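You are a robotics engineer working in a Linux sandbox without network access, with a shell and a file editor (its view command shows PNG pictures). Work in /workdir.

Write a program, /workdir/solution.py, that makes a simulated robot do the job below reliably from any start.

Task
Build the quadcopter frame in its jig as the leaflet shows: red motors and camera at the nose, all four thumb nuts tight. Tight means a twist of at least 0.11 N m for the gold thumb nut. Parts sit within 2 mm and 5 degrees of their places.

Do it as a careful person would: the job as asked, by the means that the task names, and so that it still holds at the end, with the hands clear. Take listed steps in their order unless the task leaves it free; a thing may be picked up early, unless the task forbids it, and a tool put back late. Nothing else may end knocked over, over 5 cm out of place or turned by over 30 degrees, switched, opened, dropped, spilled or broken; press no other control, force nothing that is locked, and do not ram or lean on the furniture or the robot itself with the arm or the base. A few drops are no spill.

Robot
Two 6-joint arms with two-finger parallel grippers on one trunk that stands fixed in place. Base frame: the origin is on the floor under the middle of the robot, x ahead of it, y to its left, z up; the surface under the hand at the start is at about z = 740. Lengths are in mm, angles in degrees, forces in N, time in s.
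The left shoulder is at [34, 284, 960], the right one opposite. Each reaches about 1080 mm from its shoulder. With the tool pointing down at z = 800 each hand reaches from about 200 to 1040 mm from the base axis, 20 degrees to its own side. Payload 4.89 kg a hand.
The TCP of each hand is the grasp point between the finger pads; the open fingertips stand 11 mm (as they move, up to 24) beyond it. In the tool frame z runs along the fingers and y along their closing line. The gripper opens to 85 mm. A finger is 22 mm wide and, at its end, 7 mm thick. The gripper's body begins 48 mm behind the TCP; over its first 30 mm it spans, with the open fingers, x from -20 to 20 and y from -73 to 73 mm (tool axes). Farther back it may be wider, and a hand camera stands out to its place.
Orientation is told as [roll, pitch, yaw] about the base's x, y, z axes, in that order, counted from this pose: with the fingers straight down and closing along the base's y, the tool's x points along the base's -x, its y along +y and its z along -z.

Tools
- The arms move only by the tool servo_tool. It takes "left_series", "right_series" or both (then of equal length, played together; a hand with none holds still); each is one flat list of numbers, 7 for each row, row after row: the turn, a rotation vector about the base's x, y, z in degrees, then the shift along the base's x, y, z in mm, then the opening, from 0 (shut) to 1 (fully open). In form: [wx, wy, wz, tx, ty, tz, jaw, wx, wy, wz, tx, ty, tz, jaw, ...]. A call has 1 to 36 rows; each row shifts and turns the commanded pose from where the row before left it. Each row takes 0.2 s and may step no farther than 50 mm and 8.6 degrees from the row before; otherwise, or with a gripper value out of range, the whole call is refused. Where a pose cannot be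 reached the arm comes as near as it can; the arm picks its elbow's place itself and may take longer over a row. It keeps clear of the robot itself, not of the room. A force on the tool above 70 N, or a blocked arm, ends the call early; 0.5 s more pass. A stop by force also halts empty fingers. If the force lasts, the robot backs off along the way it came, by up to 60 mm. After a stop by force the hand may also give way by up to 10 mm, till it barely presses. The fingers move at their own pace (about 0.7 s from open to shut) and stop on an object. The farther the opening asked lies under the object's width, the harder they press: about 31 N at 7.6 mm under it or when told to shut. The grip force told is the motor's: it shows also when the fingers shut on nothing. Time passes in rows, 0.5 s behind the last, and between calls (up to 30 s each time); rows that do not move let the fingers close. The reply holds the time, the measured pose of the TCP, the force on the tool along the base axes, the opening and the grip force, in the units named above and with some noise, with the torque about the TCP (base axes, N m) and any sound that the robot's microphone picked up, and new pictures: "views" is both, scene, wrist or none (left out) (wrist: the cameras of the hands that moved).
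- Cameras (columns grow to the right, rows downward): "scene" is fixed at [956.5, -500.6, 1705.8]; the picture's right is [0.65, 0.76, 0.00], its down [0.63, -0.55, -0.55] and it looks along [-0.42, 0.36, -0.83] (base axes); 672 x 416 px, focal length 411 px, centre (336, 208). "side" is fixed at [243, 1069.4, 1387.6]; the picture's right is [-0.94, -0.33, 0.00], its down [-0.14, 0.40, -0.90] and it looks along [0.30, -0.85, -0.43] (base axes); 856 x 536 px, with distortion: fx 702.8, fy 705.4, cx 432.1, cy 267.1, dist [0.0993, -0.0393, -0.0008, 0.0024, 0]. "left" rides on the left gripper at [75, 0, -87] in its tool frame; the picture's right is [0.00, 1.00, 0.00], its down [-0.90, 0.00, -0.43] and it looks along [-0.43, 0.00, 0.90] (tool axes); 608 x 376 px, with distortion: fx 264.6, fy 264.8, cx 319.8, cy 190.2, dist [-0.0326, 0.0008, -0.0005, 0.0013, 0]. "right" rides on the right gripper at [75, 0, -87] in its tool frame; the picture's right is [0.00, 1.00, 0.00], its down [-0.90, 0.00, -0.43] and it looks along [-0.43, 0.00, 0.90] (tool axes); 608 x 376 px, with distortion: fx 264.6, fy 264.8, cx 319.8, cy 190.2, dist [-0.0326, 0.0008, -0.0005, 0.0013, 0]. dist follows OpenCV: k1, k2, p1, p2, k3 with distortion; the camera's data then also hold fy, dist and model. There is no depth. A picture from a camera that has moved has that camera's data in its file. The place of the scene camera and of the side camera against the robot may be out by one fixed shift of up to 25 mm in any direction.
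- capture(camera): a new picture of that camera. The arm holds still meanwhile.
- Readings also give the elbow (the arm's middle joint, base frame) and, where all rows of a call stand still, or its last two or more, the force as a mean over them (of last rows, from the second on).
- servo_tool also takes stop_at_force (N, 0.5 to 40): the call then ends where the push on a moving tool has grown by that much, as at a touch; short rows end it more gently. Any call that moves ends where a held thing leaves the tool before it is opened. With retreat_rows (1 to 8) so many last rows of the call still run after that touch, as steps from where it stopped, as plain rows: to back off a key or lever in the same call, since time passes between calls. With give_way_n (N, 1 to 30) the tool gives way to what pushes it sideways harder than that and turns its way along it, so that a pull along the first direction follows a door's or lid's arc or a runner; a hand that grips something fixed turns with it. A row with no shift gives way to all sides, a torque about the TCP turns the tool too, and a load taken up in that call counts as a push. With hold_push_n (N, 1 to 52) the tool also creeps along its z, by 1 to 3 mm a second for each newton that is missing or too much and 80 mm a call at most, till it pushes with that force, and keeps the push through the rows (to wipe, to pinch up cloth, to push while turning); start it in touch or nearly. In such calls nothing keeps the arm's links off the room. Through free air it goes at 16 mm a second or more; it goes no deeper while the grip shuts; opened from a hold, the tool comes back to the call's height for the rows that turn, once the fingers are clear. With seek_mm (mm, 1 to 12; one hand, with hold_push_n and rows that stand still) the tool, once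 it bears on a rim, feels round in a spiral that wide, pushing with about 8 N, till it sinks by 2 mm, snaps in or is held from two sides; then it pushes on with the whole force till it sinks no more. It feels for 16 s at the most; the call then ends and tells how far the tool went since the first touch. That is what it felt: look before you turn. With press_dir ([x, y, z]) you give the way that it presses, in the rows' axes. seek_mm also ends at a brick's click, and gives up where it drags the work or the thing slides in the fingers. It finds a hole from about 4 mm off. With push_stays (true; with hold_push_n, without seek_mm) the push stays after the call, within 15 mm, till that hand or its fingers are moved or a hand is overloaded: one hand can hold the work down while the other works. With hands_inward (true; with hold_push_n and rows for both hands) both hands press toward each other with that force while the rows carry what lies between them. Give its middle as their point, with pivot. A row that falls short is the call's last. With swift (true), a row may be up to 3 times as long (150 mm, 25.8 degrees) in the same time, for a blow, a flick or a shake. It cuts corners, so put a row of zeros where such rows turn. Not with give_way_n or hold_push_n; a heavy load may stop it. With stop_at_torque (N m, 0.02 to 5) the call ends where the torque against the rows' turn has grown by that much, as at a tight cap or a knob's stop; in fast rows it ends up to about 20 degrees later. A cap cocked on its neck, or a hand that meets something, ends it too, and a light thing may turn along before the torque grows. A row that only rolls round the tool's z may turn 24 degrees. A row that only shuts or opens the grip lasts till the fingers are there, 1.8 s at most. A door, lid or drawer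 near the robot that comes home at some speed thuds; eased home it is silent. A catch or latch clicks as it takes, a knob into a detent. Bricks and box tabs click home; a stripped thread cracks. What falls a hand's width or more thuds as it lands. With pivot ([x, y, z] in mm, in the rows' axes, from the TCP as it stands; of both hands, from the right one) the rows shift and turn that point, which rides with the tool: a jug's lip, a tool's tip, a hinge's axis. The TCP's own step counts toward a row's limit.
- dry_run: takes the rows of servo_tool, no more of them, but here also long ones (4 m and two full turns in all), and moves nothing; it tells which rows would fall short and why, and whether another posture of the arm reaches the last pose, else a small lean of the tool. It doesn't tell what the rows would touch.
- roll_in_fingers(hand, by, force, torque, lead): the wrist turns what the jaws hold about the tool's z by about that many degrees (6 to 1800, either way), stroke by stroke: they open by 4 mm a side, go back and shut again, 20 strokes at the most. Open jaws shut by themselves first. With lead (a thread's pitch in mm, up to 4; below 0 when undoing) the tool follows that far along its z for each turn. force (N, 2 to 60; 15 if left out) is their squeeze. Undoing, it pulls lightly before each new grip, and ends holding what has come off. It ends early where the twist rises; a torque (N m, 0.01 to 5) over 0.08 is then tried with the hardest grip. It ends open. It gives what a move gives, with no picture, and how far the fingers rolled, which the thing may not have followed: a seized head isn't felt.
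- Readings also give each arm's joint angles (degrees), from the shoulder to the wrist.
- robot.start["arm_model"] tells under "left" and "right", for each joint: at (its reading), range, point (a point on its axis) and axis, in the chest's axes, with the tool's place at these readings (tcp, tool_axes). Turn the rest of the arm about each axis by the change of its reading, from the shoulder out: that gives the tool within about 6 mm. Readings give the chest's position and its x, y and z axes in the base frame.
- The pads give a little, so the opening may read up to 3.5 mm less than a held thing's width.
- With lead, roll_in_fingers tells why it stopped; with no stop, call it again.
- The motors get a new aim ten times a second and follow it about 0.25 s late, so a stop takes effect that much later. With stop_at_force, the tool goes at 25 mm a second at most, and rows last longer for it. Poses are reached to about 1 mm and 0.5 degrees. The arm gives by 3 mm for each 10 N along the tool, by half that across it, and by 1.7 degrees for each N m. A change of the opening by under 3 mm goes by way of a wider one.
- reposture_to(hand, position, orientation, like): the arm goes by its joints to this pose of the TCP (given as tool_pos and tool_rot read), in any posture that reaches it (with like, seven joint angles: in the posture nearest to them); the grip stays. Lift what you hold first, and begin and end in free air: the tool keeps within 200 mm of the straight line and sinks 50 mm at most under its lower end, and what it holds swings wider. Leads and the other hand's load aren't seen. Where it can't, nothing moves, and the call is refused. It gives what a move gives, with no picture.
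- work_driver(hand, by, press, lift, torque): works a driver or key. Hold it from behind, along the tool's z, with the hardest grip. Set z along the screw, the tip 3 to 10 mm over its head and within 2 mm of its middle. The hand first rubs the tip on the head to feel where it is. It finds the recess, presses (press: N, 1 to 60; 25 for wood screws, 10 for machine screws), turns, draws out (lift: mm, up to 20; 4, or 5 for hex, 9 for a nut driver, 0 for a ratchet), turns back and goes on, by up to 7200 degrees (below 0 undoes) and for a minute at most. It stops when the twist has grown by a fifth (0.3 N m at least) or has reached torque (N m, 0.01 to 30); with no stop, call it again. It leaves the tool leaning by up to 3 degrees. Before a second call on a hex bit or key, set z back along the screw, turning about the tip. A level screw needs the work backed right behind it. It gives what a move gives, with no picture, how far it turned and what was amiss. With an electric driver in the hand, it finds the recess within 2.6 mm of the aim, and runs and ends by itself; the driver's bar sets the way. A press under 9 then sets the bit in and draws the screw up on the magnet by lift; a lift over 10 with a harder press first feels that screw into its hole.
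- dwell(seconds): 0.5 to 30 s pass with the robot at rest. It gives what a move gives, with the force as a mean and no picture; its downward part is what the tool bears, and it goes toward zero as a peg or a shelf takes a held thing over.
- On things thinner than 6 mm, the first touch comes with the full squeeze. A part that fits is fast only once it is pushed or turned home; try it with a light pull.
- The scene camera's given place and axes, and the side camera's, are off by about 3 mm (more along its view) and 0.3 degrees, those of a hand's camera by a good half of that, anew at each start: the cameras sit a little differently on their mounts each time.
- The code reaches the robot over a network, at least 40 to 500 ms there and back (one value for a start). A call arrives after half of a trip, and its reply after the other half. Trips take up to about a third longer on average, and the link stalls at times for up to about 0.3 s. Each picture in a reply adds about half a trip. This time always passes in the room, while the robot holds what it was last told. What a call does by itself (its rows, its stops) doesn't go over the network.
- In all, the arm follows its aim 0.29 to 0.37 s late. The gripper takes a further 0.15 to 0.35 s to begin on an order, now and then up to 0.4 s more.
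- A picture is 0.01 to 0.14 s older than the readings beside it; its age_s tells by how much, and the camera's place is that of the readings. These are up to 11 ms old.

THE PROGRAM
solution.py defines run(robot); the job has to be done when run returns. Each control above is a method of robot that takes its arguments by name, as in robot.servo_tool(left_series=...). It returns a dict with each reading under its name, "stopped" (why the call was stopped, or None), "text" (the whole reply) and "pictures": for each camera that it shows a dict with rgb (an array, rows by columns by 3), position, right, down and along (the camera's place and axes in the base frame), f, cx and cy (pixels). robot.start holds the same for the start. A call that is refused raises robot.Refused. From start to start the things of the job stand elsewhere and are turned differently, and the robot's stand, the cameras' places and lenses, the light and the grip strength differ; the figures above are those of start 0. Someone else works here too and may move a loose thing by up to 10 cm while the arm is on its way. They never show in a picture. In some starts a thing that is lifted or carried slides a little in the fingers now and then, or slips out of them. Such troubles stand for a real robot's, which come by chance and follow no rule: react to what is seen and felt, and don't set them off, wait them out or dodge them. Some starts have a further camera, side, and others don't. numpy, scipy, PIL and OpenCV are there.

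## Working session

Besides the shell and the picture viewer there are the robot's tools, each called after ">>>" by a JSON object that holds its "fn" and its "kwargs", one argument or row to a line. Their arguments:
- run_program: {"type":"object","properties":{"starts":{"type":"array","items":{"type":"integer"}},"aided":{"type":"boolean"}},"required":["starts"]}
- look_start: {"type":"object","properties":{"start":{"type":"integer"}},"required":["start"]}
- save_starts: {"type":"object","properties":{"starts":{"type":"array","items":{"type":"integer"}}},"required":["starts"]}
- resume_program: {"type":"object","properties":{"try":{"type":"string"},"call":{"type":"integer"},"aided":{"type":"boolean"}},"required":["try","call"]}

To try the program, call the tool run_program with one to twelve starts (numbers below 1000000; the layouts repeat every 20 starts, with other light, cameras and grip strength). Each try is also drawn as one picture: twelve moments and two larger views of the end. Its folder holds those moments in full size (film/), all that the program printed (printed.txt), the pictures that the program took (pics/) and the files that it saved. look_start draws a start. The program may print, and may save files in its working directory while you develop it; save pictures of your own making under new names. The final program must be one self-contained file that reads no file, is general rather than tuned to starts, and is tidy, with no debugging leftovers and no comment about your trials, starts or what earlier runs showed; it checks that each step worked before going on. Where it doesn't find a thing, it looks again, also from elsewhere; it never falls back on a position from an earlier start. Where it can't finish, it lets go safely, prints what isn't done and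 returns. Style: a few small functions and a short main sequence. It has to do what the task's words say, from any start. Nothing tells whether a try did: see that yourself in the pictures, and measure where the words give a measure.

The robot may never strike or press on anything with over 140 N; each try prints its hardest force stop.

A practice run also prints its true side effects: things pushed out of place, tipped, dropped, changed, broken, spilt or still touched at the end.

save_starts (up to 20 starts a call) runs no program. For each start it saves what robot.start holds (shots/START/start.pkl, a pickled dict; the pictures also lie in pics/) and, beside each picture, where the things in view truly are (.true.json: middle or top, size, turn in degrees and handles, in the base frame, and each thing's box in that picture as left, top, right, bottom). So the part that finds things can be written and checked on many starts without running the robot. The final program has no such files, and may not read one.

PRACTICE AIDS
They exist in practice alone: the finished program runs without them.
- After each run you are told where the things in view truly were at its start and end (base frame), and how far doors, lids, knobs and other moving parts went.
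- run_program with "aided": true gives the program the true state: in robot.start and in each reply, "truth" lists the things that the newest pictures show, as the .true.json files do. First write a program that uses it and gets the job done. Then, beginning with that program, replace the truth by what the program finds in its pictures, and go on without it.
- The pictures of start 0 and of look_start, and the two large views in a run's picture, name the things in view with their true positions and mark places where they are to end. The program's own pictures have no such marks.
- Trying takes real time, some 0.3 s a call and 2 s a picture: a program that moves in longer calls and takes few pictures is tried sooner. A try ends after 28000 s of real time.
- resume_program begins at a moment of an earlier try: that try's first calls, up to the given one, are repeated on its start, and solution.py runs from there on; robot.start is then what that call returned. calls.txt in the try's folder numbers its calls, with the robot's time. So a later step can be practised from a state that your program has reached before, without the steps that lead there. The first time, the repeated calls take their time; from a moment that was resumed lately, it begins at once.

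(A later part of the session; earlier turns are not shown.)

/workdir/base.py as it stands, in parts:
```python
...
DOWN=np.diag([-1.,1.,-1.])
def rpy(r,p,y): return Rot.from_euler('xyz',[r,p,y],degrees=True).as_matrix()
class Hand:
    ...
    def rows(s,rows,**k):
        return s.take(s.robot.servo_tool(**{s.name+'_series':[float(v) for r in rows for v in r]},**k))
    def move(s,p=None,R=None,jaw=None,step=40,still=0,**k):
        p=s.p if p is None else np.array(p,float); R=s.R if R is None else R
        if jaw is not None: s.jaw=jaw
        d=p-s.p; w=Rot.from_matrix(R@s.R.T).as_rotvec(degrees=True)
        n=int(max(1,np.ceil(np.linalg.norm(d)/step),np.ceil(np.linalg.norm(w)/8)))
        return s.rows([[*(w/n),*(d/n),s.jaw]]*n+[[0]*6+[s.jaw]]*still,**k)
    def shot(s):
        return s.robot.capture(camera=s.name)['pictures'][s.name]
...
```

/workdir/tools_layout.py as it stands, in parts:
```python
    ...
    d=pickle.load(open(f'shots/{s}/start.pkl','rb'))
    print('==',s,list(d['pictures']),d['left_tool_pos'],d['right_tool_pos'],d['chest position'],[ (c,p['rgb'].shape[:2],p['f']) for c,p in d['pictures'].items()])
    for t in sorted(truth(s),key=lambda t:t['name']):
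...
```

View /workdir/my/p1.png

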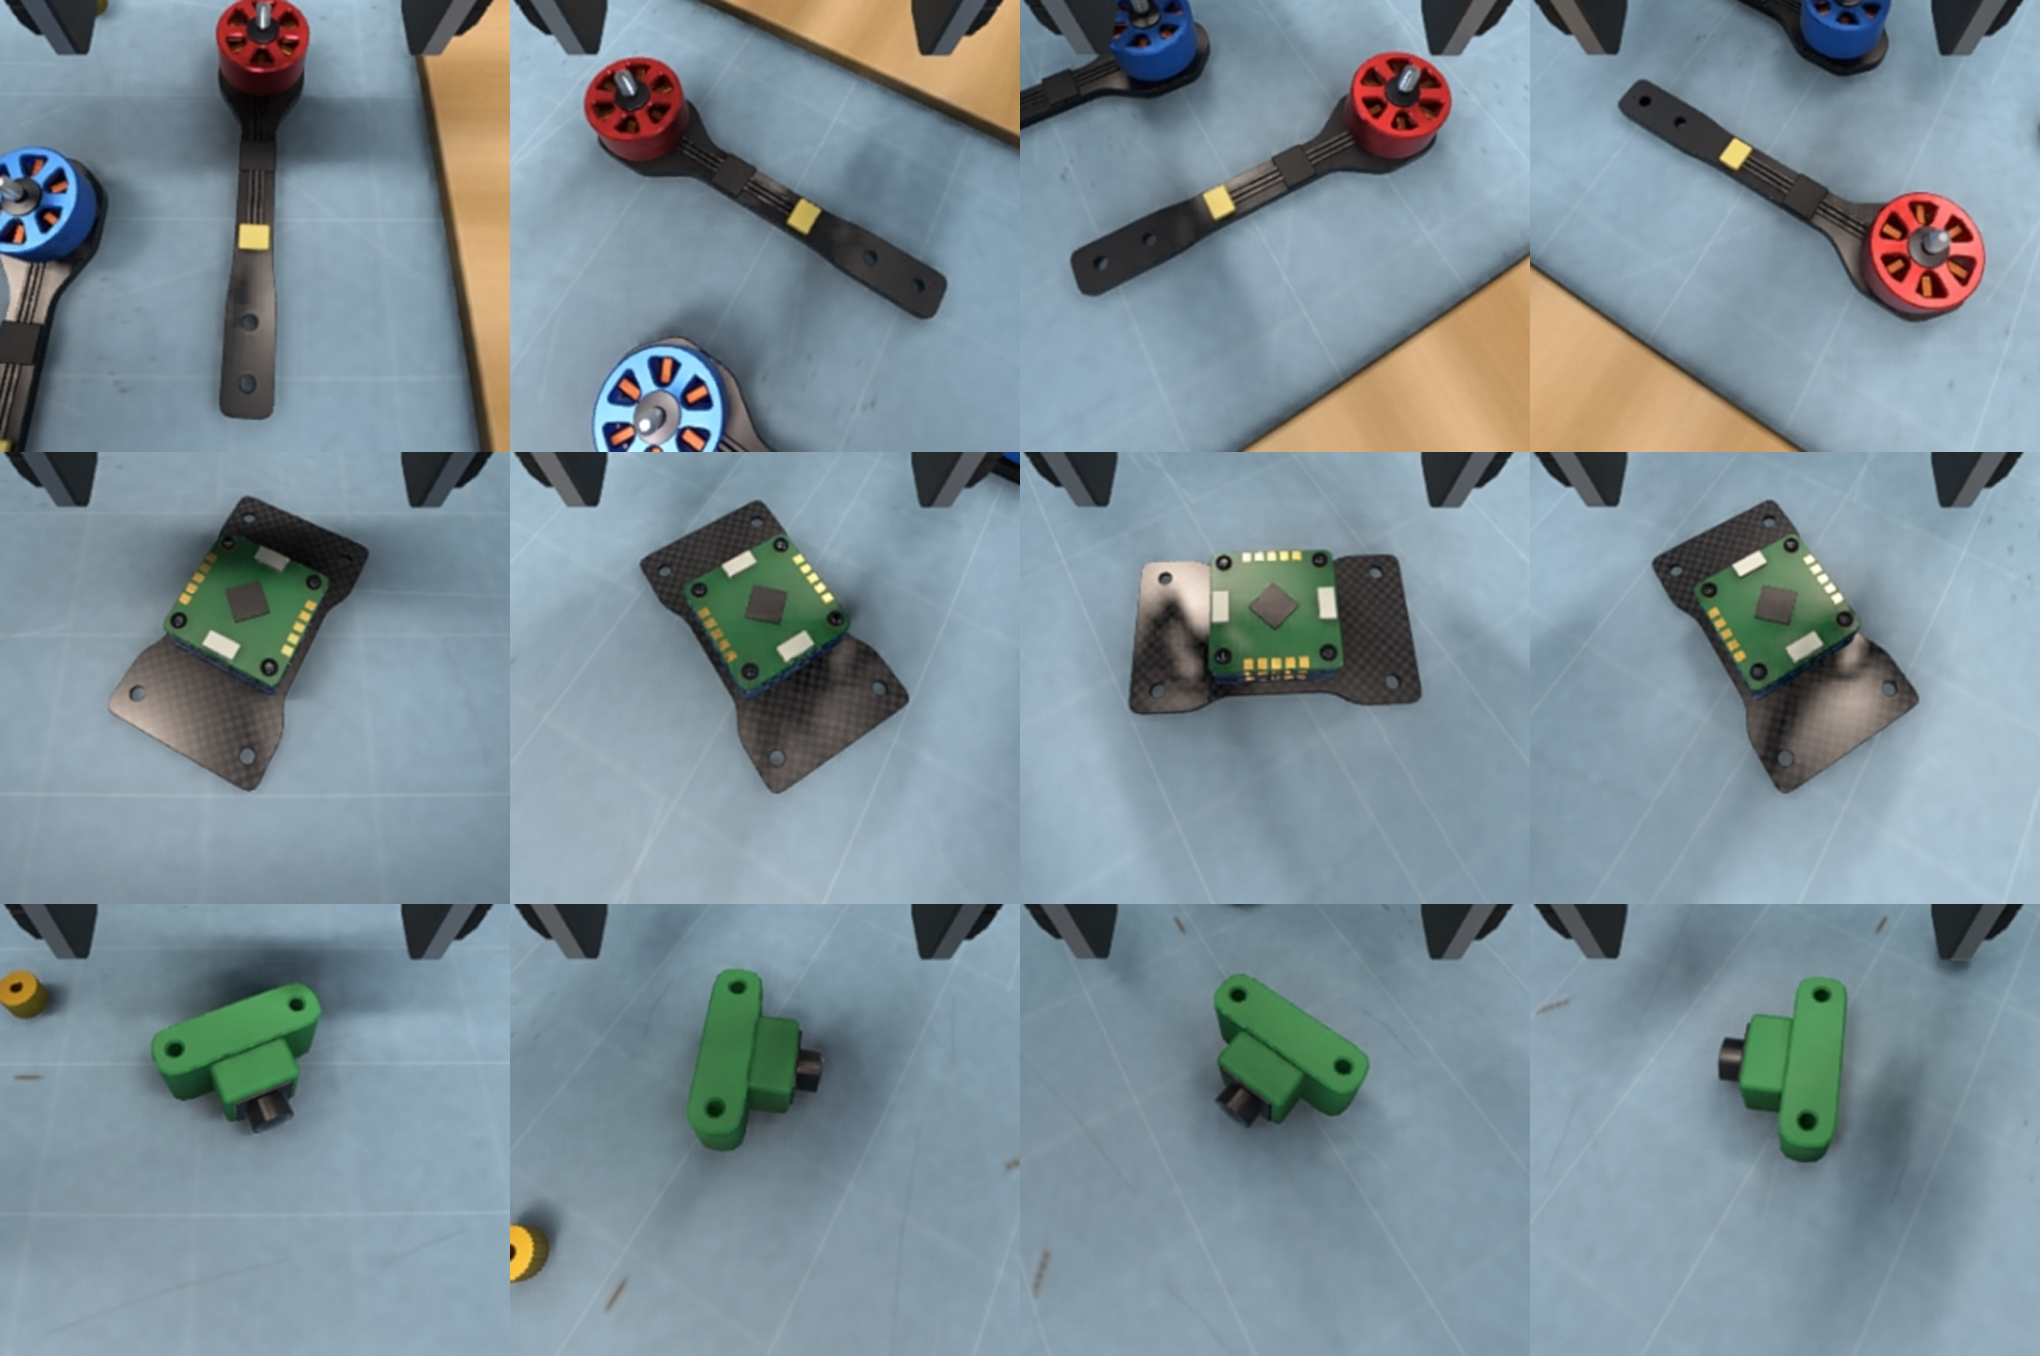

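View /workdir/my/p2.png

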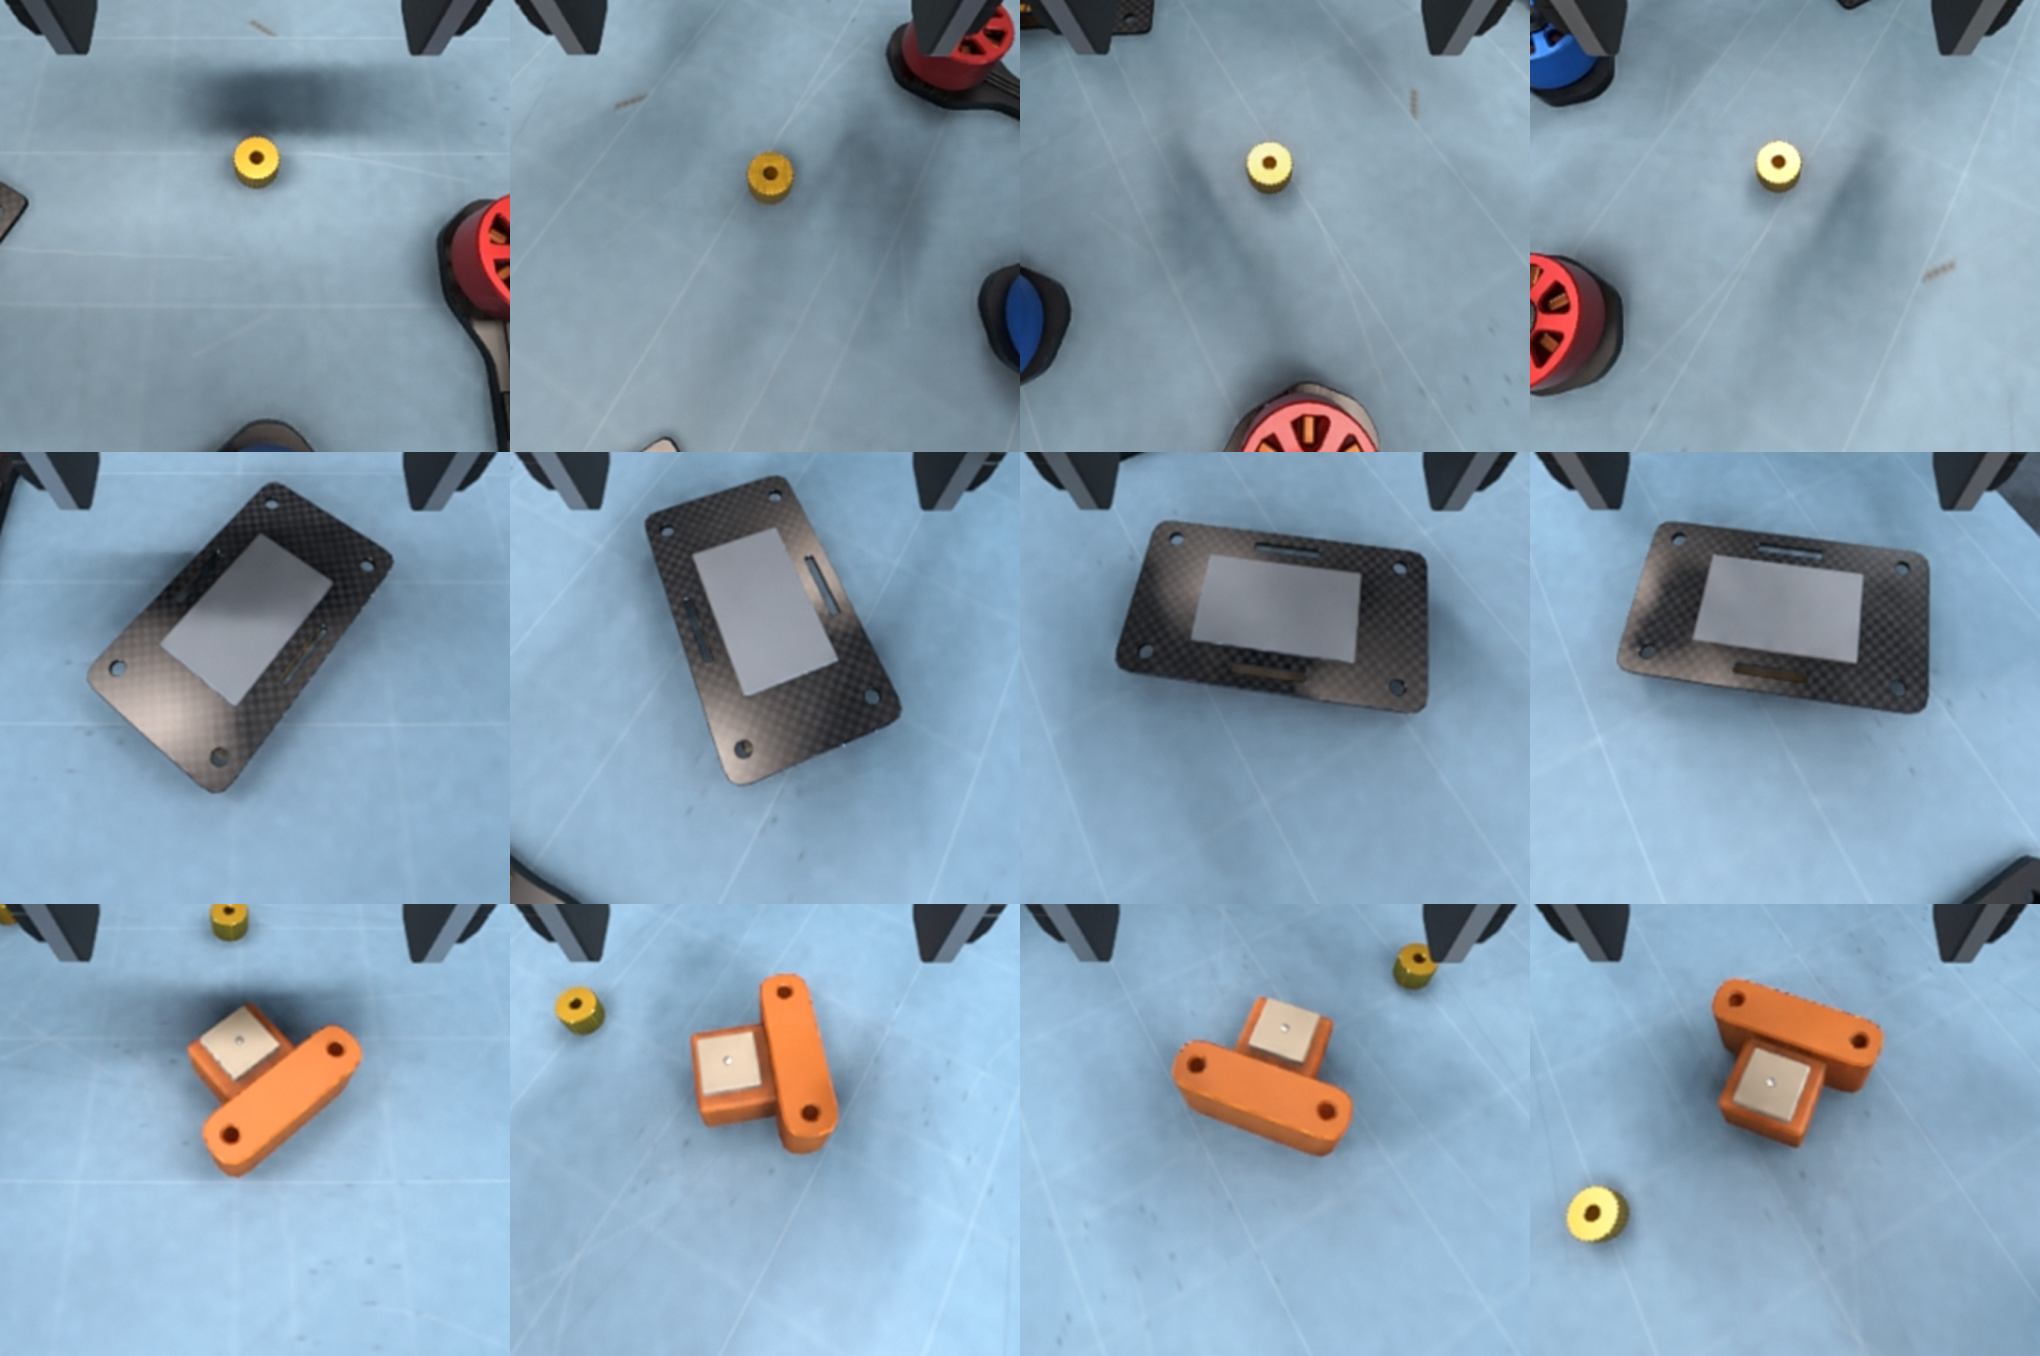

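```bash
cd /workdir && cat > ex2.py <<'E'
def run(robot):
    np.set_printoptions(precision=2,suppress=True)
    L,R=Hand(robot,'left'),Hand(robot,'right')
    out={}
    def snap(h,n):
        out[n]=h.shot(); out[n]['p']=h.p; out[n]['R']=h.R; out[n]['w']=h.w
    cmd=L.p.copy()
    def st(d,n=1,w=(0,0,0),**k):
        nonlocal cmd
        p0=L.p
        r=L.rows([[*(np.array(w)/n),*(np.array(d)/n),L.jaw]]*n,**k); cmd=cmd+d
        print(r['t'],'d',d,w,'moved',L.p-p0,'err',L.p-cmd,r['left_tool_rot'],L.F,r['stopped'])
    st([0,0,0]); st([0,0,0])
    st([50,-200,-150],6); st([0,0,0]); st([0,0,0],3); st([0,0,0])
    for d in ([.3,0,0],[.3,0,0],[.3,0,0],[.3,0,0],[-.3,0,0],[-.3,0,0],[-.3,0,0],[-.3,0,0],[0,.3,0],[0,.3,0],[0,.3,0],[0,.3,0],[0,-.3,0],[0,-.3,0],[0,-.3,0],[0,-.3,0],[1,0,0],[-1,0,0],[0,1,0],[0,-1,0],[0,0,-1],[0,0,1],[5,0,0],[-5,0,0],[0,5,0],[0,-5,0],[0,0,-5],[0,0,-5],[0,0,-5],[0,0,5],[0,0,10],[0,0,-20],[0,0,-20],[0,0,40]):
        st(d)
    st([0,0,-20],4,stop_at_force=5); st([0,0,-20],4,stop_at_force=5); st([0,0,40],4)
    for w in ([0,0,.3],[0,0,.3],[0,0,-.3],[0,0,-.3],[0,0,5],[0,0,-5],[.3,0,0],[-.3,0,0],[0,.3,0],[0,-.3,0]):
        st([0,0,0],1,w)
    for d in ([100,0,0],[-100,0,0],[0,100,0],[0,-100,0],[100,0,0],[-100,0,0]):
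        st(d,3); st([0,0,0])
    for j in (.7,.5,.35,.2,0):
        L.jaw=j; r=L.rows([[0]*6+[j]]); print(j,r['t'],L.w,r['left_grasp_force']); snap(L,f'jaw{j}')
    L.jaw=1; L.rows([[0]*6+[1]])
    R.move([560,-450,1100],rpy(0,0,0))
    for h in (L,R):
        h.move([578,-60,930],rpy(0,0,0))
        for yaw in (0,-60,-120,0,60,120):
            Rz=rpy(0,0,yaw)
            h.move(np.array([578,-60,835])+Rz@[25,0,0],Rz,still=2); snap(h,f'{h.name}jig{yaw}')
            print(h.p,h.r['stopped'],h.r[h.name+'_joint angles'])
        for yaw in (90,0,-90):
            Rz=rpy(0,0,yaw)
            h.move(np.array([578,-60,850])+Rz@[-10,0,0],Rz@rpy(0,-25,0),still=2); snap(h,f'{h.name}tilt{yaw}')
        h.move([640,-60,930],rpy(0,0,0),still=2); snap(h,f'{h.name}hi')
        h.move([560,400 if h is L else -400,1050],rpy(0,0,0))
    pickle.dump(out,open('ex2.pkl','wb'))
E
cat base.py ex2.py > solution.py
```

```text
(no output)
```

>>> {"fn": "run_program", "kwargs": {
  "starts": [0],
  "aided": true
}}

```text
start 0: the program ran to its end; ended at 159 s after 121 calls; force stops 0; side effects: none; picture: runs/003_start0/film.png
truly, at the start (base frame, mm): red motor arm middle [569.0, 144.0, 760.0], turned -2.0 degrees; red motor arm middle [532.0, -301.0, 760.0], turned 0.0 degrees; blue motor arm middle [613.0, -240.0, 760.0], turned 6.0 degrees; blue motor arm middle [507.0, 217.0, 760.0], turned -3.0 degrees; flight stack plate middle [612.0, 338.0, 751.0], turned 62.0 degrees; green camera mount middle [800.0, 232.0, 753.0], turned -68.0 degrees; orange tail mount middle [589.0, -558.0, 753.0], turned -50.0 degrees; top deck middle [489.0, -404.0, 756.0], turned -128.0 degrees; gold thumb nut middle [833.0, 315.0, 746.0], turned -117.0 degrees;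 gold thumb nut middle [652.0, 217.0, 746.0], turned -56.0 degrees; gold thumb nut middle [666.0, -454.0, 746.0], turned 130.0 degrees; gold thumb nut middle [657.0, -547.0, 746.0], turned 166.0 degrees; plate rest middle [489.0, -404.0, 747.0], turned -128.0 degrees; bottom plate middle [578.0, -60.0, 783.0], turned -90.0 degrees
truly, at the end (base frame, mm): red motor arm middle [569.0, 144.0, 760.0], turned -2.0 degrees; red motor arm middle [532.0, -301.0, 760.0], turned 0.0 degrees; blue motor arm middle [613.0, -240.0, 760.0], turned 6.0 degrees; blue motor arm middle [507.0, 217.0, 760.0], turned -3.0 degrees; flight stack plate middle [612.0, 338.0, 751.0], turned 62.0 degrees; green camera mount middle [800.0, 232.0, 753.0], turned -68.0 degrees; orange tail mount middle [589.0, -558.0, 753.0], turned -50.0 degrees; top deck middle [489.0, -404.0, 756.0], turned -128.0 degrees; gold thumb nut middle [833.0, 315.0, 746.0], turned -117.0 degrees; gold thumb nut middle [652.0, 217.0, 746.0], turned -56.0 degrees; gold thumb nut middle [666.0, -454.0, 746.0], turned 130.0 degrees; gold thumb nut middle [657.0, -547.0, 746.0], turned 166.0 degrees; plate rest middle [489.0, -404.0, 747.0], turned -128.0 degrees; bottom plate middle [578.0, -60.0, 783.0], turned -90.0 degrees
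 [-0.4 -0.3  0. ] None
57.0 d [0, 0, 0] [0, 0.3, 0] moved [0.1 0.  0. ] err [-0.2 -0.4 -0.9] [0.0, 0.0, -0.1] [ 0.2 -0.4 -0.8] None
58.0 d [0, 0, 0] [0, -0.3, 0] moved [0. 0. 0.] err [-0.2 -0.4 -0.9] [0.0, 0.0, -0.1] [-1.   0.5 -0.5] None
59.5 d [100, 0, 0] (0, 0, 0) moved [102.9   0.7   1.7] err [2.7 0.3 0.8] [0.0, 0.1, -0.1] [ 0.1 -0.1  0.6] None
60.5 d [0, 0, 0] (0, 0, 0) moved [-0.1  0.3 -0.3] err [2.6 0.6 0.5] [0.0, 0.0, -0.1] [ 0.1 -0.2  0. ] None
61.9 d [-100, 0, 0] (0, 0, 0) moved [-105.1   -1.5   -4. ] err [-2.5 -0.9 -3.5] [0.0, -0.2, -0.1] [ 0.2 -0.2 -0.3] None
62.9 d [0, 0, 0] (0, 0, 0) moved [ 0.2 -0.2  0. ] err [-2.3 -1.1 -3.5] [0.0, 0.0, -0.1] [-1.4  0.8 -0.2] None
64.3 d [0, 100, 0] (0, 0, 0) moved [  1.3 100.9   0.8] err [-1.  -0.2 -2.7] [-0.2, 0.0, -0.1] [-0.4  0.7  0.4] None
65.3 d [0, 0, 0] (0, 0, 0) moved [0. 0. 0.] err [-1.  -0.2 -2.7] [0.0, 0.0, -0.1] [-0.3 -0.2 -0.4] None
66.8 d [0, -100, 0] (0, 0, 0) moved [   0.1 -101.4    2.7] err [-0.9 -1.6  0. ] [0.1, 0.0, -0.1] [ 0.1 -0.4 -0.7] None
67.8 d [0, 0, 0] (0, 0, 0) moved [ 0.   0.3 -0.2] err [-0.9 -1.3 -0.2] [0.0, 0.0, -0.1] [-0.3 -0.3  0. ] None
69.2 d [100, 0, 0] (0, 0, 0) moved [98.5  0.5  0. ] err [-2.4 -0.8 -0.2] [0.0, 0.1, -0.1] [-0.3 -0.4  0.1] None
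70.2 d [0, 0, 0] (0, 0, 0) moved [ 0.   0.5 -0.5] err [-2.4 -0.3 -0.7] [0.0, 0.0, -0.1] [-0.2 -0.4  0.3] None
71.6 d [-100, 0, 0] (0, 0, 0) moved [-97.8   0.    2.6] err [-0.2 -0.3  1.9] [-0.1, -0.2, -0.1] [-1.2 -0.3  0.5] None
72.7 d [0, 0, 0] (0, 0, 0) moved [-0.3  0.4 -0.4] err [-0.5  0.1  1.5] [0.0, 0.0, -0.1] [-0.4 -0.7  0.6] None
0.7 74.3 59.3 0.2
0.5 75.8 42.3 0.1
0.35 77.3 29.4 0.2
0.2 78.9 17.1 0.0
0 80.5 0.0 22.6
[603.  -60.6 835.9] None [30.9, 40.8, 0.0, 80.5, 121.3, 90.0, 30.8]
[589.2 -81.5 836.3] None [32.9, 41.2, 0.0, 79.6, 120.9, 90.0, -26.8]
[564.6 -82.  835.4] None [34.0, 39.3, 0.0, 83.4, 122.6, 89.9, -85.9]
[604.8 -57.4 834.2] None [30.6, 40.8, 0.0, 80.8, 121.7, 90.0, 30.3]
[590.  -39.9 835.3] None [29.9, 38.2, 0.0, 85.3, 123.2, 89.9, 90.0]
[564.5 -37.7 835.5] None [30.8, 35.7, 0.0, 89.9, 125.8, 89.9, 150.6]
[604.2 -57.3 837. ] None [21.9, 32.6, 0.0, 95.0, 127.7, 90.0, 21.9]
[589.6 -83.3 834.6] None [20.1, 29.9, 0.0, 100.0, 130.1, 89.8, 79.9]
[566.6 -83.2 834.1] None [20.9, 28.0, 0.0, 103.4, 131.4, 90.0, 140.8]
[602.5 -60.6 835.5] None [21.7, 32.5, 0.0, 95.4, 127.8, 90.1, 21.7]
[590.1 -38.1 834.7] None [24.0, 32.7, 0.0, 95.1, 127.9, 90.2, -36.1]
[563.9 -38.7 835.6] None [24.8, 30.4, 0.0, 99.0, 129.3, 89.9, -95.0]
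```

```bash
cd /workdir && d=$(ls -d runs/* | tail -1); echo $d; cat $d/printed.txt
```

```text
runs/003_start0
1.7 d [0, 0, 0] (0, 0, 0) moved [-0.1  0.1  0. ] err [-0.1  0.1  0. ] [0.0, 0.0, 0.0] [0.2 0.4 0.1] None
2.7 d [0, 0, 0] (0, 0, 0) moved [0. 0. 0.] err [-0.1  0.1  0. ] [0.0, 0.0, 0.0] [-0.2  0.   0.8] None
4.7 d [50, -200, -150] (0, 0, 0) moved [  52.1 -200.2 -149.7] err [ 2.  -0.1  0.3] [0.1, 0.1, 0.0] [-0.6 -0.4  0.2] None
5.8 d [0, 0, 0] (0, 0, 0) moved [ 0.2 -0.2 -0.3] err [ 2.2 -0.3  0. ] [0.0, 0.0, 0.0] [-0.6  0.5 -0.3] None
7.2 d [0, 0, 0] (0, 0, 0) moved [0.  0.1 0. ] err [ 2.2 -0.2  0. ] [0.0, 0.0, 0.0] [ 0.1 -0.7  0.2] None
8.2 d [0, 0, 0] (0, 0, 0) moved [0. 0. 0.] err [ 2.2 -0.2  0. ] [0.0, 0.0, 0.0] [-0.2  0.2  0.1] None
9.2 d [0.3, 0, 0] (0, 0, 0) moved [ 0.  -0.1  0. ] err [ 1.9 -0.3  0. ] [0.0, 0.0, 0.0] [ 0.6 -0.1  0. ] None
10.2 d [0.3, 0, 0] (0, 0, 0) moved [-0.7  0.7  0. ] err [0.9 0.4 0. ] [0.0, 0.0, 0.0] [-0.1 -0.6  0.1] None
11.2 d [0.3, 0, 0] (0, 0, 0) moved [-0.2 -0.1  0.2] err [0.4 0.3 0.2] [0.0, 0.0, 0.0] [-0.4  0.1 -0.1] None
12.2 d [0.3, 0, 0] (0, 0, 0) moved [0. 0. 0.] err [0.1 0.3 0.2] [0.0, 0.0, 0.0] [ 0.   0.3 -0.5] None
13.2 d [-0.3, 0, 0] (0, 0, 0) moved [0. 0. 0.] err [0.4 0.3 0.2] [0.0, 0.0, 0.0] [0.4 0.5 0.2] None
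14.2 d [-0.3, 0, 0] (0, 0, 0) moved [-0.7 -0.7  0. ] err [ 0.  -0.4  0.2] [0.0, 0.0, 0.0] [0.6 0.9 1.2] None
15.3 d [-0.3, 0, 0] (0, 0, 0) moved [0. 0. 0.] err [ 0.3 -0.4  0.2] [0.0, 0.0, 0.0] [ 0.   0.2 -0.3] None
16.3 d [-0.3, 0, 0] (0, 0, 0) moved [-0.5  0.4 -0.6] err [ 0.1 -0.  -0.4] [0.0, 0.0, 0.0] [ 0.3  0.1 -0.5] None
17.3 d [0, 0.3, 0] (0, 0, 0) moved [-0.1 -0.1 -0.1] err [ 0.  -0.4 -0.5] [0.0, 0.0, 0.0] [-0.3  0.1  0.6] None
18.3 d [0, 0.3, 0] (0, 0, 0) moved [0. 1. 0.] err [ 0.   0.3 -0.5] [0.0, 0.0, 0.0] [-0.2 -0.4 -0.7] None
19.3 d [0, 0.3, 0] (0, 0, 0) moved [-0.6  0.4  0.8] err [-0.6  0.4  0.3] [0.0, 0.0, 0.0] [ 0.8 -0.2  0. ] None
20.4 d [0, 0.3, 0] (0, 0, 0) moved [ 0.4  1.  -0.1] err [-0.2  1.1  0.2] [0.0, 0.0, 0.0] [-0.2 -0.5 -0.1] None
21.4 d [0, -0.3, 0] (0, 0, 0) moved [ 0.2 -1.7  0.4] err [ 0.  -0.3  0.6] [0.0, 0.0, 0.0] [ 0.  -0.1  0.4] None
22.6 d [0, -0.3, 0] (0, 0, 0) moved [-0.6 -0.5 -0.2] err [-0.6 -0.5  0.4] [0.0, 0.0, 0.0] [-0.1  0.8 -0.8] None
23.6 d [0, -0.3, 0] (0, 0, 0) moved [0.2 0.1 0. ] err [-0.4 -0.1  0.4] [0.0, 0.0, 0.0] [ 0.  -0.2 -0.5] None
24.6 d [0, -0.3, 0] (0, 0, 0) moved [ 0.   0.1 -0.8] err [-0.4  0.3 -0.4] [0.0, 0.0, 0.0] [ 0.3 -0.7  0.1] None
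25.6 d [1, 0, 0] (0, 0, 0) moved [ 0.8 -0.8  0.1] err [-0.6 -0.5 -0.3] [0.0, 0.0, 0.0] [ 1.  -0.5  0.2] None
26.6 d [-1, 0, 0] (0, 0, 0) moved [-0.2  0.2  0.1] err [ 0.2 -0.3 -0.2] [0.0, 0.0, 0.0] [-0.1 -0.8 -0.4] None
27.6 d [0, 1, 0] (0, 0, 0) moved [0.  1.5 0.6] err [0.2 0.2 0.4] [0.0, 0.0, 0.0] [-0.3 -0.6 -1.4] None
28.6 d [0, -1, 0] (0, 0, 0) moved [ 0.3 -1.3 -0.6] err [ 0.5 -0.1 -0.2] [0.0, 0.0, 0.0] [0.4 0.4 0.3] None
29.6 d [0, 0, -1] (0, 0, 0) moved [0.2 0.3 0.4] err [0.7 0.2 1.2] [0.0, 0.0, 0.0] [0.3 0.4 0. ] None
30.7 d [0, 0, 1] (0, 0, 0) moved [0. 0. 0.] err [0.7 0.2 0.2] [0.0, 0.0, 0.0] [-0.4  0.7  0.3] None
31.7 d [5, 0, 0] (0, 0, 0) moved [ 4.1  0.1 -0.1] err [-0.2  0.3  0.1] [0.0, 0.0, 0.0] [-1.1  0.9 -0.8] None
32.7 d [-5, 0, 0] (0, 0, 0) moved [-5.   0.4  0.1] err [-0.2  0.7  0.2] [0.0, 0.0, 0.0] [0.  0.5 1.1] None
33.8 d [0, 5, 0] (0, 0, 0) moved [ 0.3  5.1 -0.1] err [0.1 0.8 0.1] [0.0, 0.0, 0.0] [-0.1  0.2  0. ] None
34.8 d [0, -5, 0] (0, 0, 0) moved [-0.2 -5.1  0.7] err [-0.1  0.7  0.8] [0.0, 0.0, 0.0] [1.2 1.2 0.5] None
35.8 d [0, 0, -5] (0, 0, 0) moved [-0.4 -0.1 -5.2] err [-0.5  0.6  0.6] [0.0, 0.0, 0.0] [ 0.1 -1.1 -0.7] None
36.8 d [0, 0, -5] (0, 0, 0) moved [ 0.5 -0.7 -5.8] err [ 0.  -0.1 -0.2] [0.0, 0.0, 0.0] [ 0.3  0.5 -0.4] None
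37.9 d [0, 0, -5] (0, 0, 0) moved [-0.2  0.5 -5.2] err [-0.2  0.4 -0.4] [0.0, 0.0, 0.0] [0.1 0.7 0.1] None
38.9 d [0, 0, 5] (0, 0, 0) moved [-0.2 -0.3  5.2] err [-0.4  0.1 -0.2] [0.0, 0.0, 0.0] [0.7 0.4 0.1] None
39.9 d [0, 0, 10] (0, 0, 0) moved [ 0.1  0.2 10.9] err [-0.3  0.3  0.7] [0.0, 0.0, 0.0] [-0.3 -0.5  0.1] None
40.9 d [0, 0, -20] (0, 0, 0) moved [  0.6  -0.7 -20.5] err [ 0.3 -0.4  0.2] [0.0, 0.1, 0.0] [-0.4 -0.5  0.4] None
41.9 d [0, 0, -20] (0, 0, 0) moved [ -0.3  -0.7 -20.7] err [ 0.  -1.1 -0.5] [0.0, 0.0, 0.0] [-0.2  0.8 -0.4] None
43.0 d [0, 0, 40] (0, 0, 0) moved [ 1.7  0.6 41.6] err [ 1.7 -0.5  1.1] [0.0, -0.1, 0.0] [-0.1 -0.7  1.3] None
44.6 d [0, 0, -20] (0, 0, 0) moved [ -0.9  -0.1 -20.7] err [ 0.8 -0.6  0.4] [0.0, 0.0, 0.0] [-0.3  0.3 -0.1] None
46.2 d [0, 0, -20] (0, 0, 0) moved [ -1.6   0.3 -20.4] err [-0.8 -0.3  0. ] [0.0, 0.0, 0.0] [-0.1 -0.1  0.2] None
47.9 d [0, 0, 40] (0, 0, 0) moved [-0.5  0.7 40.9] err [-1.3  0.4  0.9] [0.0, 0.0, 0.0] [-1.  -0.2  0.3] None
48.9 d [0, 0, 0] [0, 0, 0.3] moved [-0.1  0.  -1.1] err [-1.4  0.4 -0.2] [0.0, 0.0, 0.0] [ 1.2  0.3 -1.3] None
49.9 d [0, 0, 0] [0, 0, 0.3] moved [ 0.   0.  -0.1] err [-1.4  0.4 -0.3] [0.0, 0.0, 0.5] [ 0.4 -0.3 -0.3] None
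50.9 d [0, 0, 0] [0, 0, -0.3] moved [ 0.8 -0.7  0.3] err [-0.6 -0.3  0. ] [0.0, 0.0, 0.5] [-0.2  0.5  0. ] None
52.0 d [0, 0, 0] [0, 0, -0.3] moved [-0.9  0.6 -1.2] err [-1.5  0.3 -1.2] [0.0, 0.0, 0.0] [ 0.2 -0.1 -0.3] None
53.0 d [0, 0, 0] [0, 0, 5] moved [0.5 0.5 0.1] err [-1.   0.8 -1.1] [0.0, 0.0, 4.9] [-0.1  0.3  0.1] None
54.0 d [0, 0, 0] [0, 0, -5] moved [1.3 0.  0. ] err [ 0.3  0.8 -1.1] [0.0, 0.0, 0.0] [0.4 0.5 0.9] None
55.0 d [0, 0, 0] [0.3, 0, 0] moved [-0.2 -0.1  0.1] err [ 0.1  0.7 -1. ] [0.0, 0.0, -0.1] [-0.1 -0.4  0. ] None
56.0 d [0, 0, 0] [-0.3, 0, 0] moved [-0.4 -1.1  0.1] err [-0.3 -0.4 -0.9] [0.0, 0.0, -0.1] [-0.4 -0.3  0. ] None
57.0 d [0, 0, 0] [0, 0.3, 0] moved [0.1 0.  0. ] err [-0.2 -0.4 -0.9] [0.0, 0.0, -0.1] [ 0.2 -0.4 -0.8] None
58.0 d [0, 0, 0] [0, -0.3, 0] moved [0. 0. 0.] err [-0.2 -0.4 -0.9] [0.0, 0.0, -0.1] [-1.   0.5 -0.5] None
59.5 d [100, 0, 0] (0, 0, 0) moved [102.9   0.7   1.7] err [2.7 0.3 0.8] [0.0, 0.1, -0.1] [ 0.1 -0.1  0.6] None
60.5 d [0, 0, 0] (0, 0, 0) moved [-0.1  0.3 -0.3] err [2.6 0.6 0.5] [0.0, 0.0, -0.1] [ 0.1 -0.2  0. ] None
61.9 d [-100, 0, 0] (0, 0, 0) moved [-105.1   -1.5   -4. ] err [-2.5 -0.9 -3.5] [0.0, -0.2, -0.1] [ 0.2 -0.2 -0.3] None
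62.9 d [0, 0, 0] (0, 0, 0) moved [ 0.2 -0.2  0. ] err [-2.3 -1.1 -3.5] [0.0, 0.0, -0.1] [-1.4  0.8 -0.2] None
64.3 d [0, 100, 0] (0, 0, 0) moved [  1.3 100.9   0.8] err [-1.  -0.2 -2.7] [-0.2, 0.0, -0.1] [-0.4  0.7  0.4] None
65.3 d [0, 0, 0] (0, 0, 0) moved [0. 0. 0.] err [-1.  -0.2 -2.7] [0.0, 0.0, -0.1] [-0.3 -0.2 -0.4] None
66.8 d [0, -100, 0] (0, 0, 0) moved [   0.1 -101.4    2.7] err [-0.9 -1.6  0. ] [0.1, 0.0, -0.1] [ 0.1 -0.4 -0.7] None
67.8 d [0, 0, 0] (0, 0, 0) moved [ 0.   0.3 -0.2] err [-0.9 -1.3 -0.2] [0.0, 0.0, -0.1] [-0.3 -0.3  0. ] None
69.2 d [100, 0, 0] (0, 0, 0) moved [98.5  0.5  0. ] err [-2.4 -0.8 -0.2] [0.0, 0.1, -0.1] [-0.3 -0.4  0.1] None
70.2 d [0, 0, 0] (0, 0, 0) moved [ 0.   0.5 -0.5] err [-2.4 -0.3 -0.7] [0.0, 0.0, -0.1] [-0.2 -0.4  0.3] None
71.6 d [-100, 0, 0] (0, 0, 0) moved [-97.8   0.    2.6] err [-0.2 -0.3  1.9] [-0.1, -0.2, -0.1] [-1.2 -0.3  0.5] None
72.7 d [0, 0, 0] (0, 0, 0) moved [-0.3  0.4 -0.4] err [-0.5  0.1  1.5] [0.0, 0.0, -0.1] [-0.4 -0.7  0.6] None
0.7 74.3 59.3 0.2
0.5 75.8 42.3 0.1
0.35 77.3 29.4 0.2
0.2 78.9 17.1 0.0
0 80.5 0.0 22.6
[603.  -60.6 835.9] None [30.9, 40.8, 0.0, 80.5, 121.3, 90.0, 30.8]
[589.2 -81.5 836.3] None [32.9, 41.2, 0.0, 79.6, 120.9, 90.0, -26.8]
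[564.6 -82.  835.4] None [34.0, 39.3, 0.0, 83.4, 122.6, 89.9, -85.9]
[604.8 -57.4 834.2] None [30.6, 40.8, 0.0, 80.8, 121.7, 90.0, 30.3]
[590.  -39.9 835.3] None [29.9, 38.2, 0.0, 85.3, 123.2, 89.9, 90.0]
[564.5 -37.7 835.5] None [30.8, 35.7, 0.0, 89.9, 125.8, 89.9, 150.6]
[604.2 -57.3 837. ] None [21.9, 32.6, 0.0, 95.0, 127.7, 90.0, 21.9]
[589.6 -83.3 834.6] None [20.1, 29.9, 0.0, 100.0, 130.1, 89.8, 79.9]
[566.6 -83.2 834.1] None [20.9, 28.0, 0.0, 103.4, 131.4, 90.0, 140.8]
[602.5 -60.6 835.5] None [21.7, 32.5, 0.0, 95.4, 127.8, 90.1, 21.7]
[590.1 -38.1 834.7] None [24.0, 32.7, 0.0, 95.1, 127.9, 90.2, -36.1]
[563.9 -38.7 835.6] None [24.8, 30.4, 0.0, 99.0, 129.3, 89.9, -95.0]
```

```bash
cd /workdir && cat > vis.py <<'E'
import numpy as np, cv2, pickle
from base import *
np.set_printoptions(precision=2,suppress=True,linewidth=160)
def camR(p):
    M=np.array([p['right'],p['down'],p['along']],float).T
    u,_,vt=np.linalg.svd(M); return u@vt
def proj(p,X):
    X=np.asarray(X,float); c=(X-p['position'])@camR(p)
    x=c[...,0]/c[...,2]; y=c[...,1]/c[...,2]
    k1,k2,p1,p2,k3=p.get('dist',[0]*5); r=x*x+y*y; g=1+r*(k1+r*(k2+r*k3))
    return np.stack([p['f']*(x*g+2*p1*x*y+p2*(r+2*x*x))+p['cx'],p.get('fy',p['f'])*(y*g+p1*(r+2*y*y)+2*p2*x*y)+p['cy']],-1)
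def ortho(p,c,yaw,hw,hh,s=8):
    u,v=np.meshgrid(np.arange(-hw*s,hw*s+1)/s,-np.arange(-hh*s,hh*s+1)/s)
    X=np.stack([u,v,0*u],-1)@rpy(0,0,yaw).T+c
    q=proj(p,X).astype(np.float32)
    return cv2.remap(p['rgb'],q[...,0],q[...,1],cv2.INTER_CUBIC)[:,:,::-1].copy()
def grid(im,hw,hh,s=8,step=10):
    for x in range(-(hw//step)*step,hw+1,step):
        for y in range(-(hh//step)*step,hh+1,step):
            cv2.drawMarker(im,(int((x+hw)*s),int((hh-y)*s)),(0,255,0),cv2.MARKER_CROSS,5)
        cv2.putText(im,str(x),(int((x+hw)*s)-8,12),0,.4,(0,0,255))
    for y in range(-(hh//step)*step,hh+1,step): cv2.putText(im,str(y),(0,int((hh-y)*s)+4),0,.4,(0,0,255))
    return im
E
python3 -c "
from vis import *
o=pickle.load(open('runs/003_start0/ex2.pkl','rb'))
for n,p in o.items():
    T=p['R']@DOWN
    print(n,T.T@(p['position']-p['p']),Rot.from_matrix(T.T@camR(p)).as_euler('zyx',degrees=True),p['age_s'])
ims=[ortho(o[n],[578,-60,763],0,80,50,6) for n in o if 'leftjig' in n]
a=np.mean(ims,0).astype(np.uint8)
b=np.mean([ortho(o[n],[578,-60,763],0,80,50,6) for n in o if 'rightjig' in n],0).astype(np.uint8)
cv2.imwrite('my/o.png',np.vstack([np.hstack([grid(a,80,50,6),grid(b,80,50,6)]),np.hstack([grid(ims[0],80,50,6),grid(ims[2],80,50,6)])]))
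def g(n,s=1): return cv2.resize(o[n]['rgb'][::-1,::-1,::-1],None,fx=s,fy=s,interpolation=cv2.INTER_CUBIC)
cv2.imwrite('my/o2.png',np.vstack([np.hstack([g(n) for n in r]) for r in (('jaw0.7','jaw0.35','jaw0.2'),('jaw0','lefttilt0','lefttilt90'),('righttilt-90','lefthi','righthi'))]))
"
```

```text
jaw0.7 [ 74.8    0.17 -87.1 ] [ 89.96 -25.43  -0.09] 0.02
jaw0.5 [ 74.8    0.07 -87.1 ] [ 89.96 -25.43  -0.09] 0.019
jaw0.35 [ 74.8    0.17 -87.1 ] [ 89.96 -25.43  -0.09] 0.02
jaw0.2 [ 74.8    0.17 -87.1 ] [ 89.96 -25.43  -0.09] 0.028
jaw0 [ 74.8    0.17 -87.1 ] [ 89.96 -25.43  -0.09] 0.017
leftjig0 [ 74.75  -0.11 -87.23] [ 90.03 -25.4   -0.11] 0.014
leftjig-60 [ 75.02   0.06 -87.  ] [ 89.95 -25.39   0.03] 0.023
leftjig-120 [ 75.03   0.14 -87.03] [ 89.93 -25.42   0.1 ] 0.036
leftjig60 [ 75.24  -0.16 -87.17] [ 90.02 -25.52  -0.07] 0.028
leftjig120 [ 75.1    0.07 -86.94] [ 89.99 -25.59   0.  ] 0.017
lefttilt90 [ 75.11  -0.22 -87.19] [ 90.05 -25.55  -0.07] 0.04
lefttilt0 [ 74.92   0.02 -87.11] [ 90.05 -25.41  -0.05] 0.041
lefttilt-90 [ 75.12   0.13 -87.11] [ 89.96 -25.36  -0.01] 0.041
lefthi [ 75.1    0.1  -87.14] [ 89.96 -25.38  -0.08] 0.032
rightjig0 [ 76.35  -0.54 -87.47] [ 89.93 -25.44  -0.16] 0.041
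rightjig-60 [ 75.2   -1.15 -87.67] [ 89.93 -25.35   0.02] 0.046
rightjig-120 [ 74.11  -0.66 -87.8 ] [ 90.02 -25.46   0.06] 0.026
rightjig60 [ 76.01   0.96 -87.6 ] [ 89.94 -25.48  -0.18] 0.017
rightjig120 [ 74.91   1.08 -87.53] [ 89.98 -25.63   0.01] 0.017
righttilt90 [ 75.23   1.04 -87.67] [ 89.98 -25.55  -0.09] 0.03
righttilt0 [ 76.04  -0.4  -88.06] [ 90.02 -25.39  -0.1 ] 0.02
righttilt-90 [ 74.76  -1.1  -87.4 ] [ 89.95 -25.43   0.07] 0.034
righthi [ 76.06   0.02 -87.4 ] [ 89.97 -25.43  -0.09] 0.038
```

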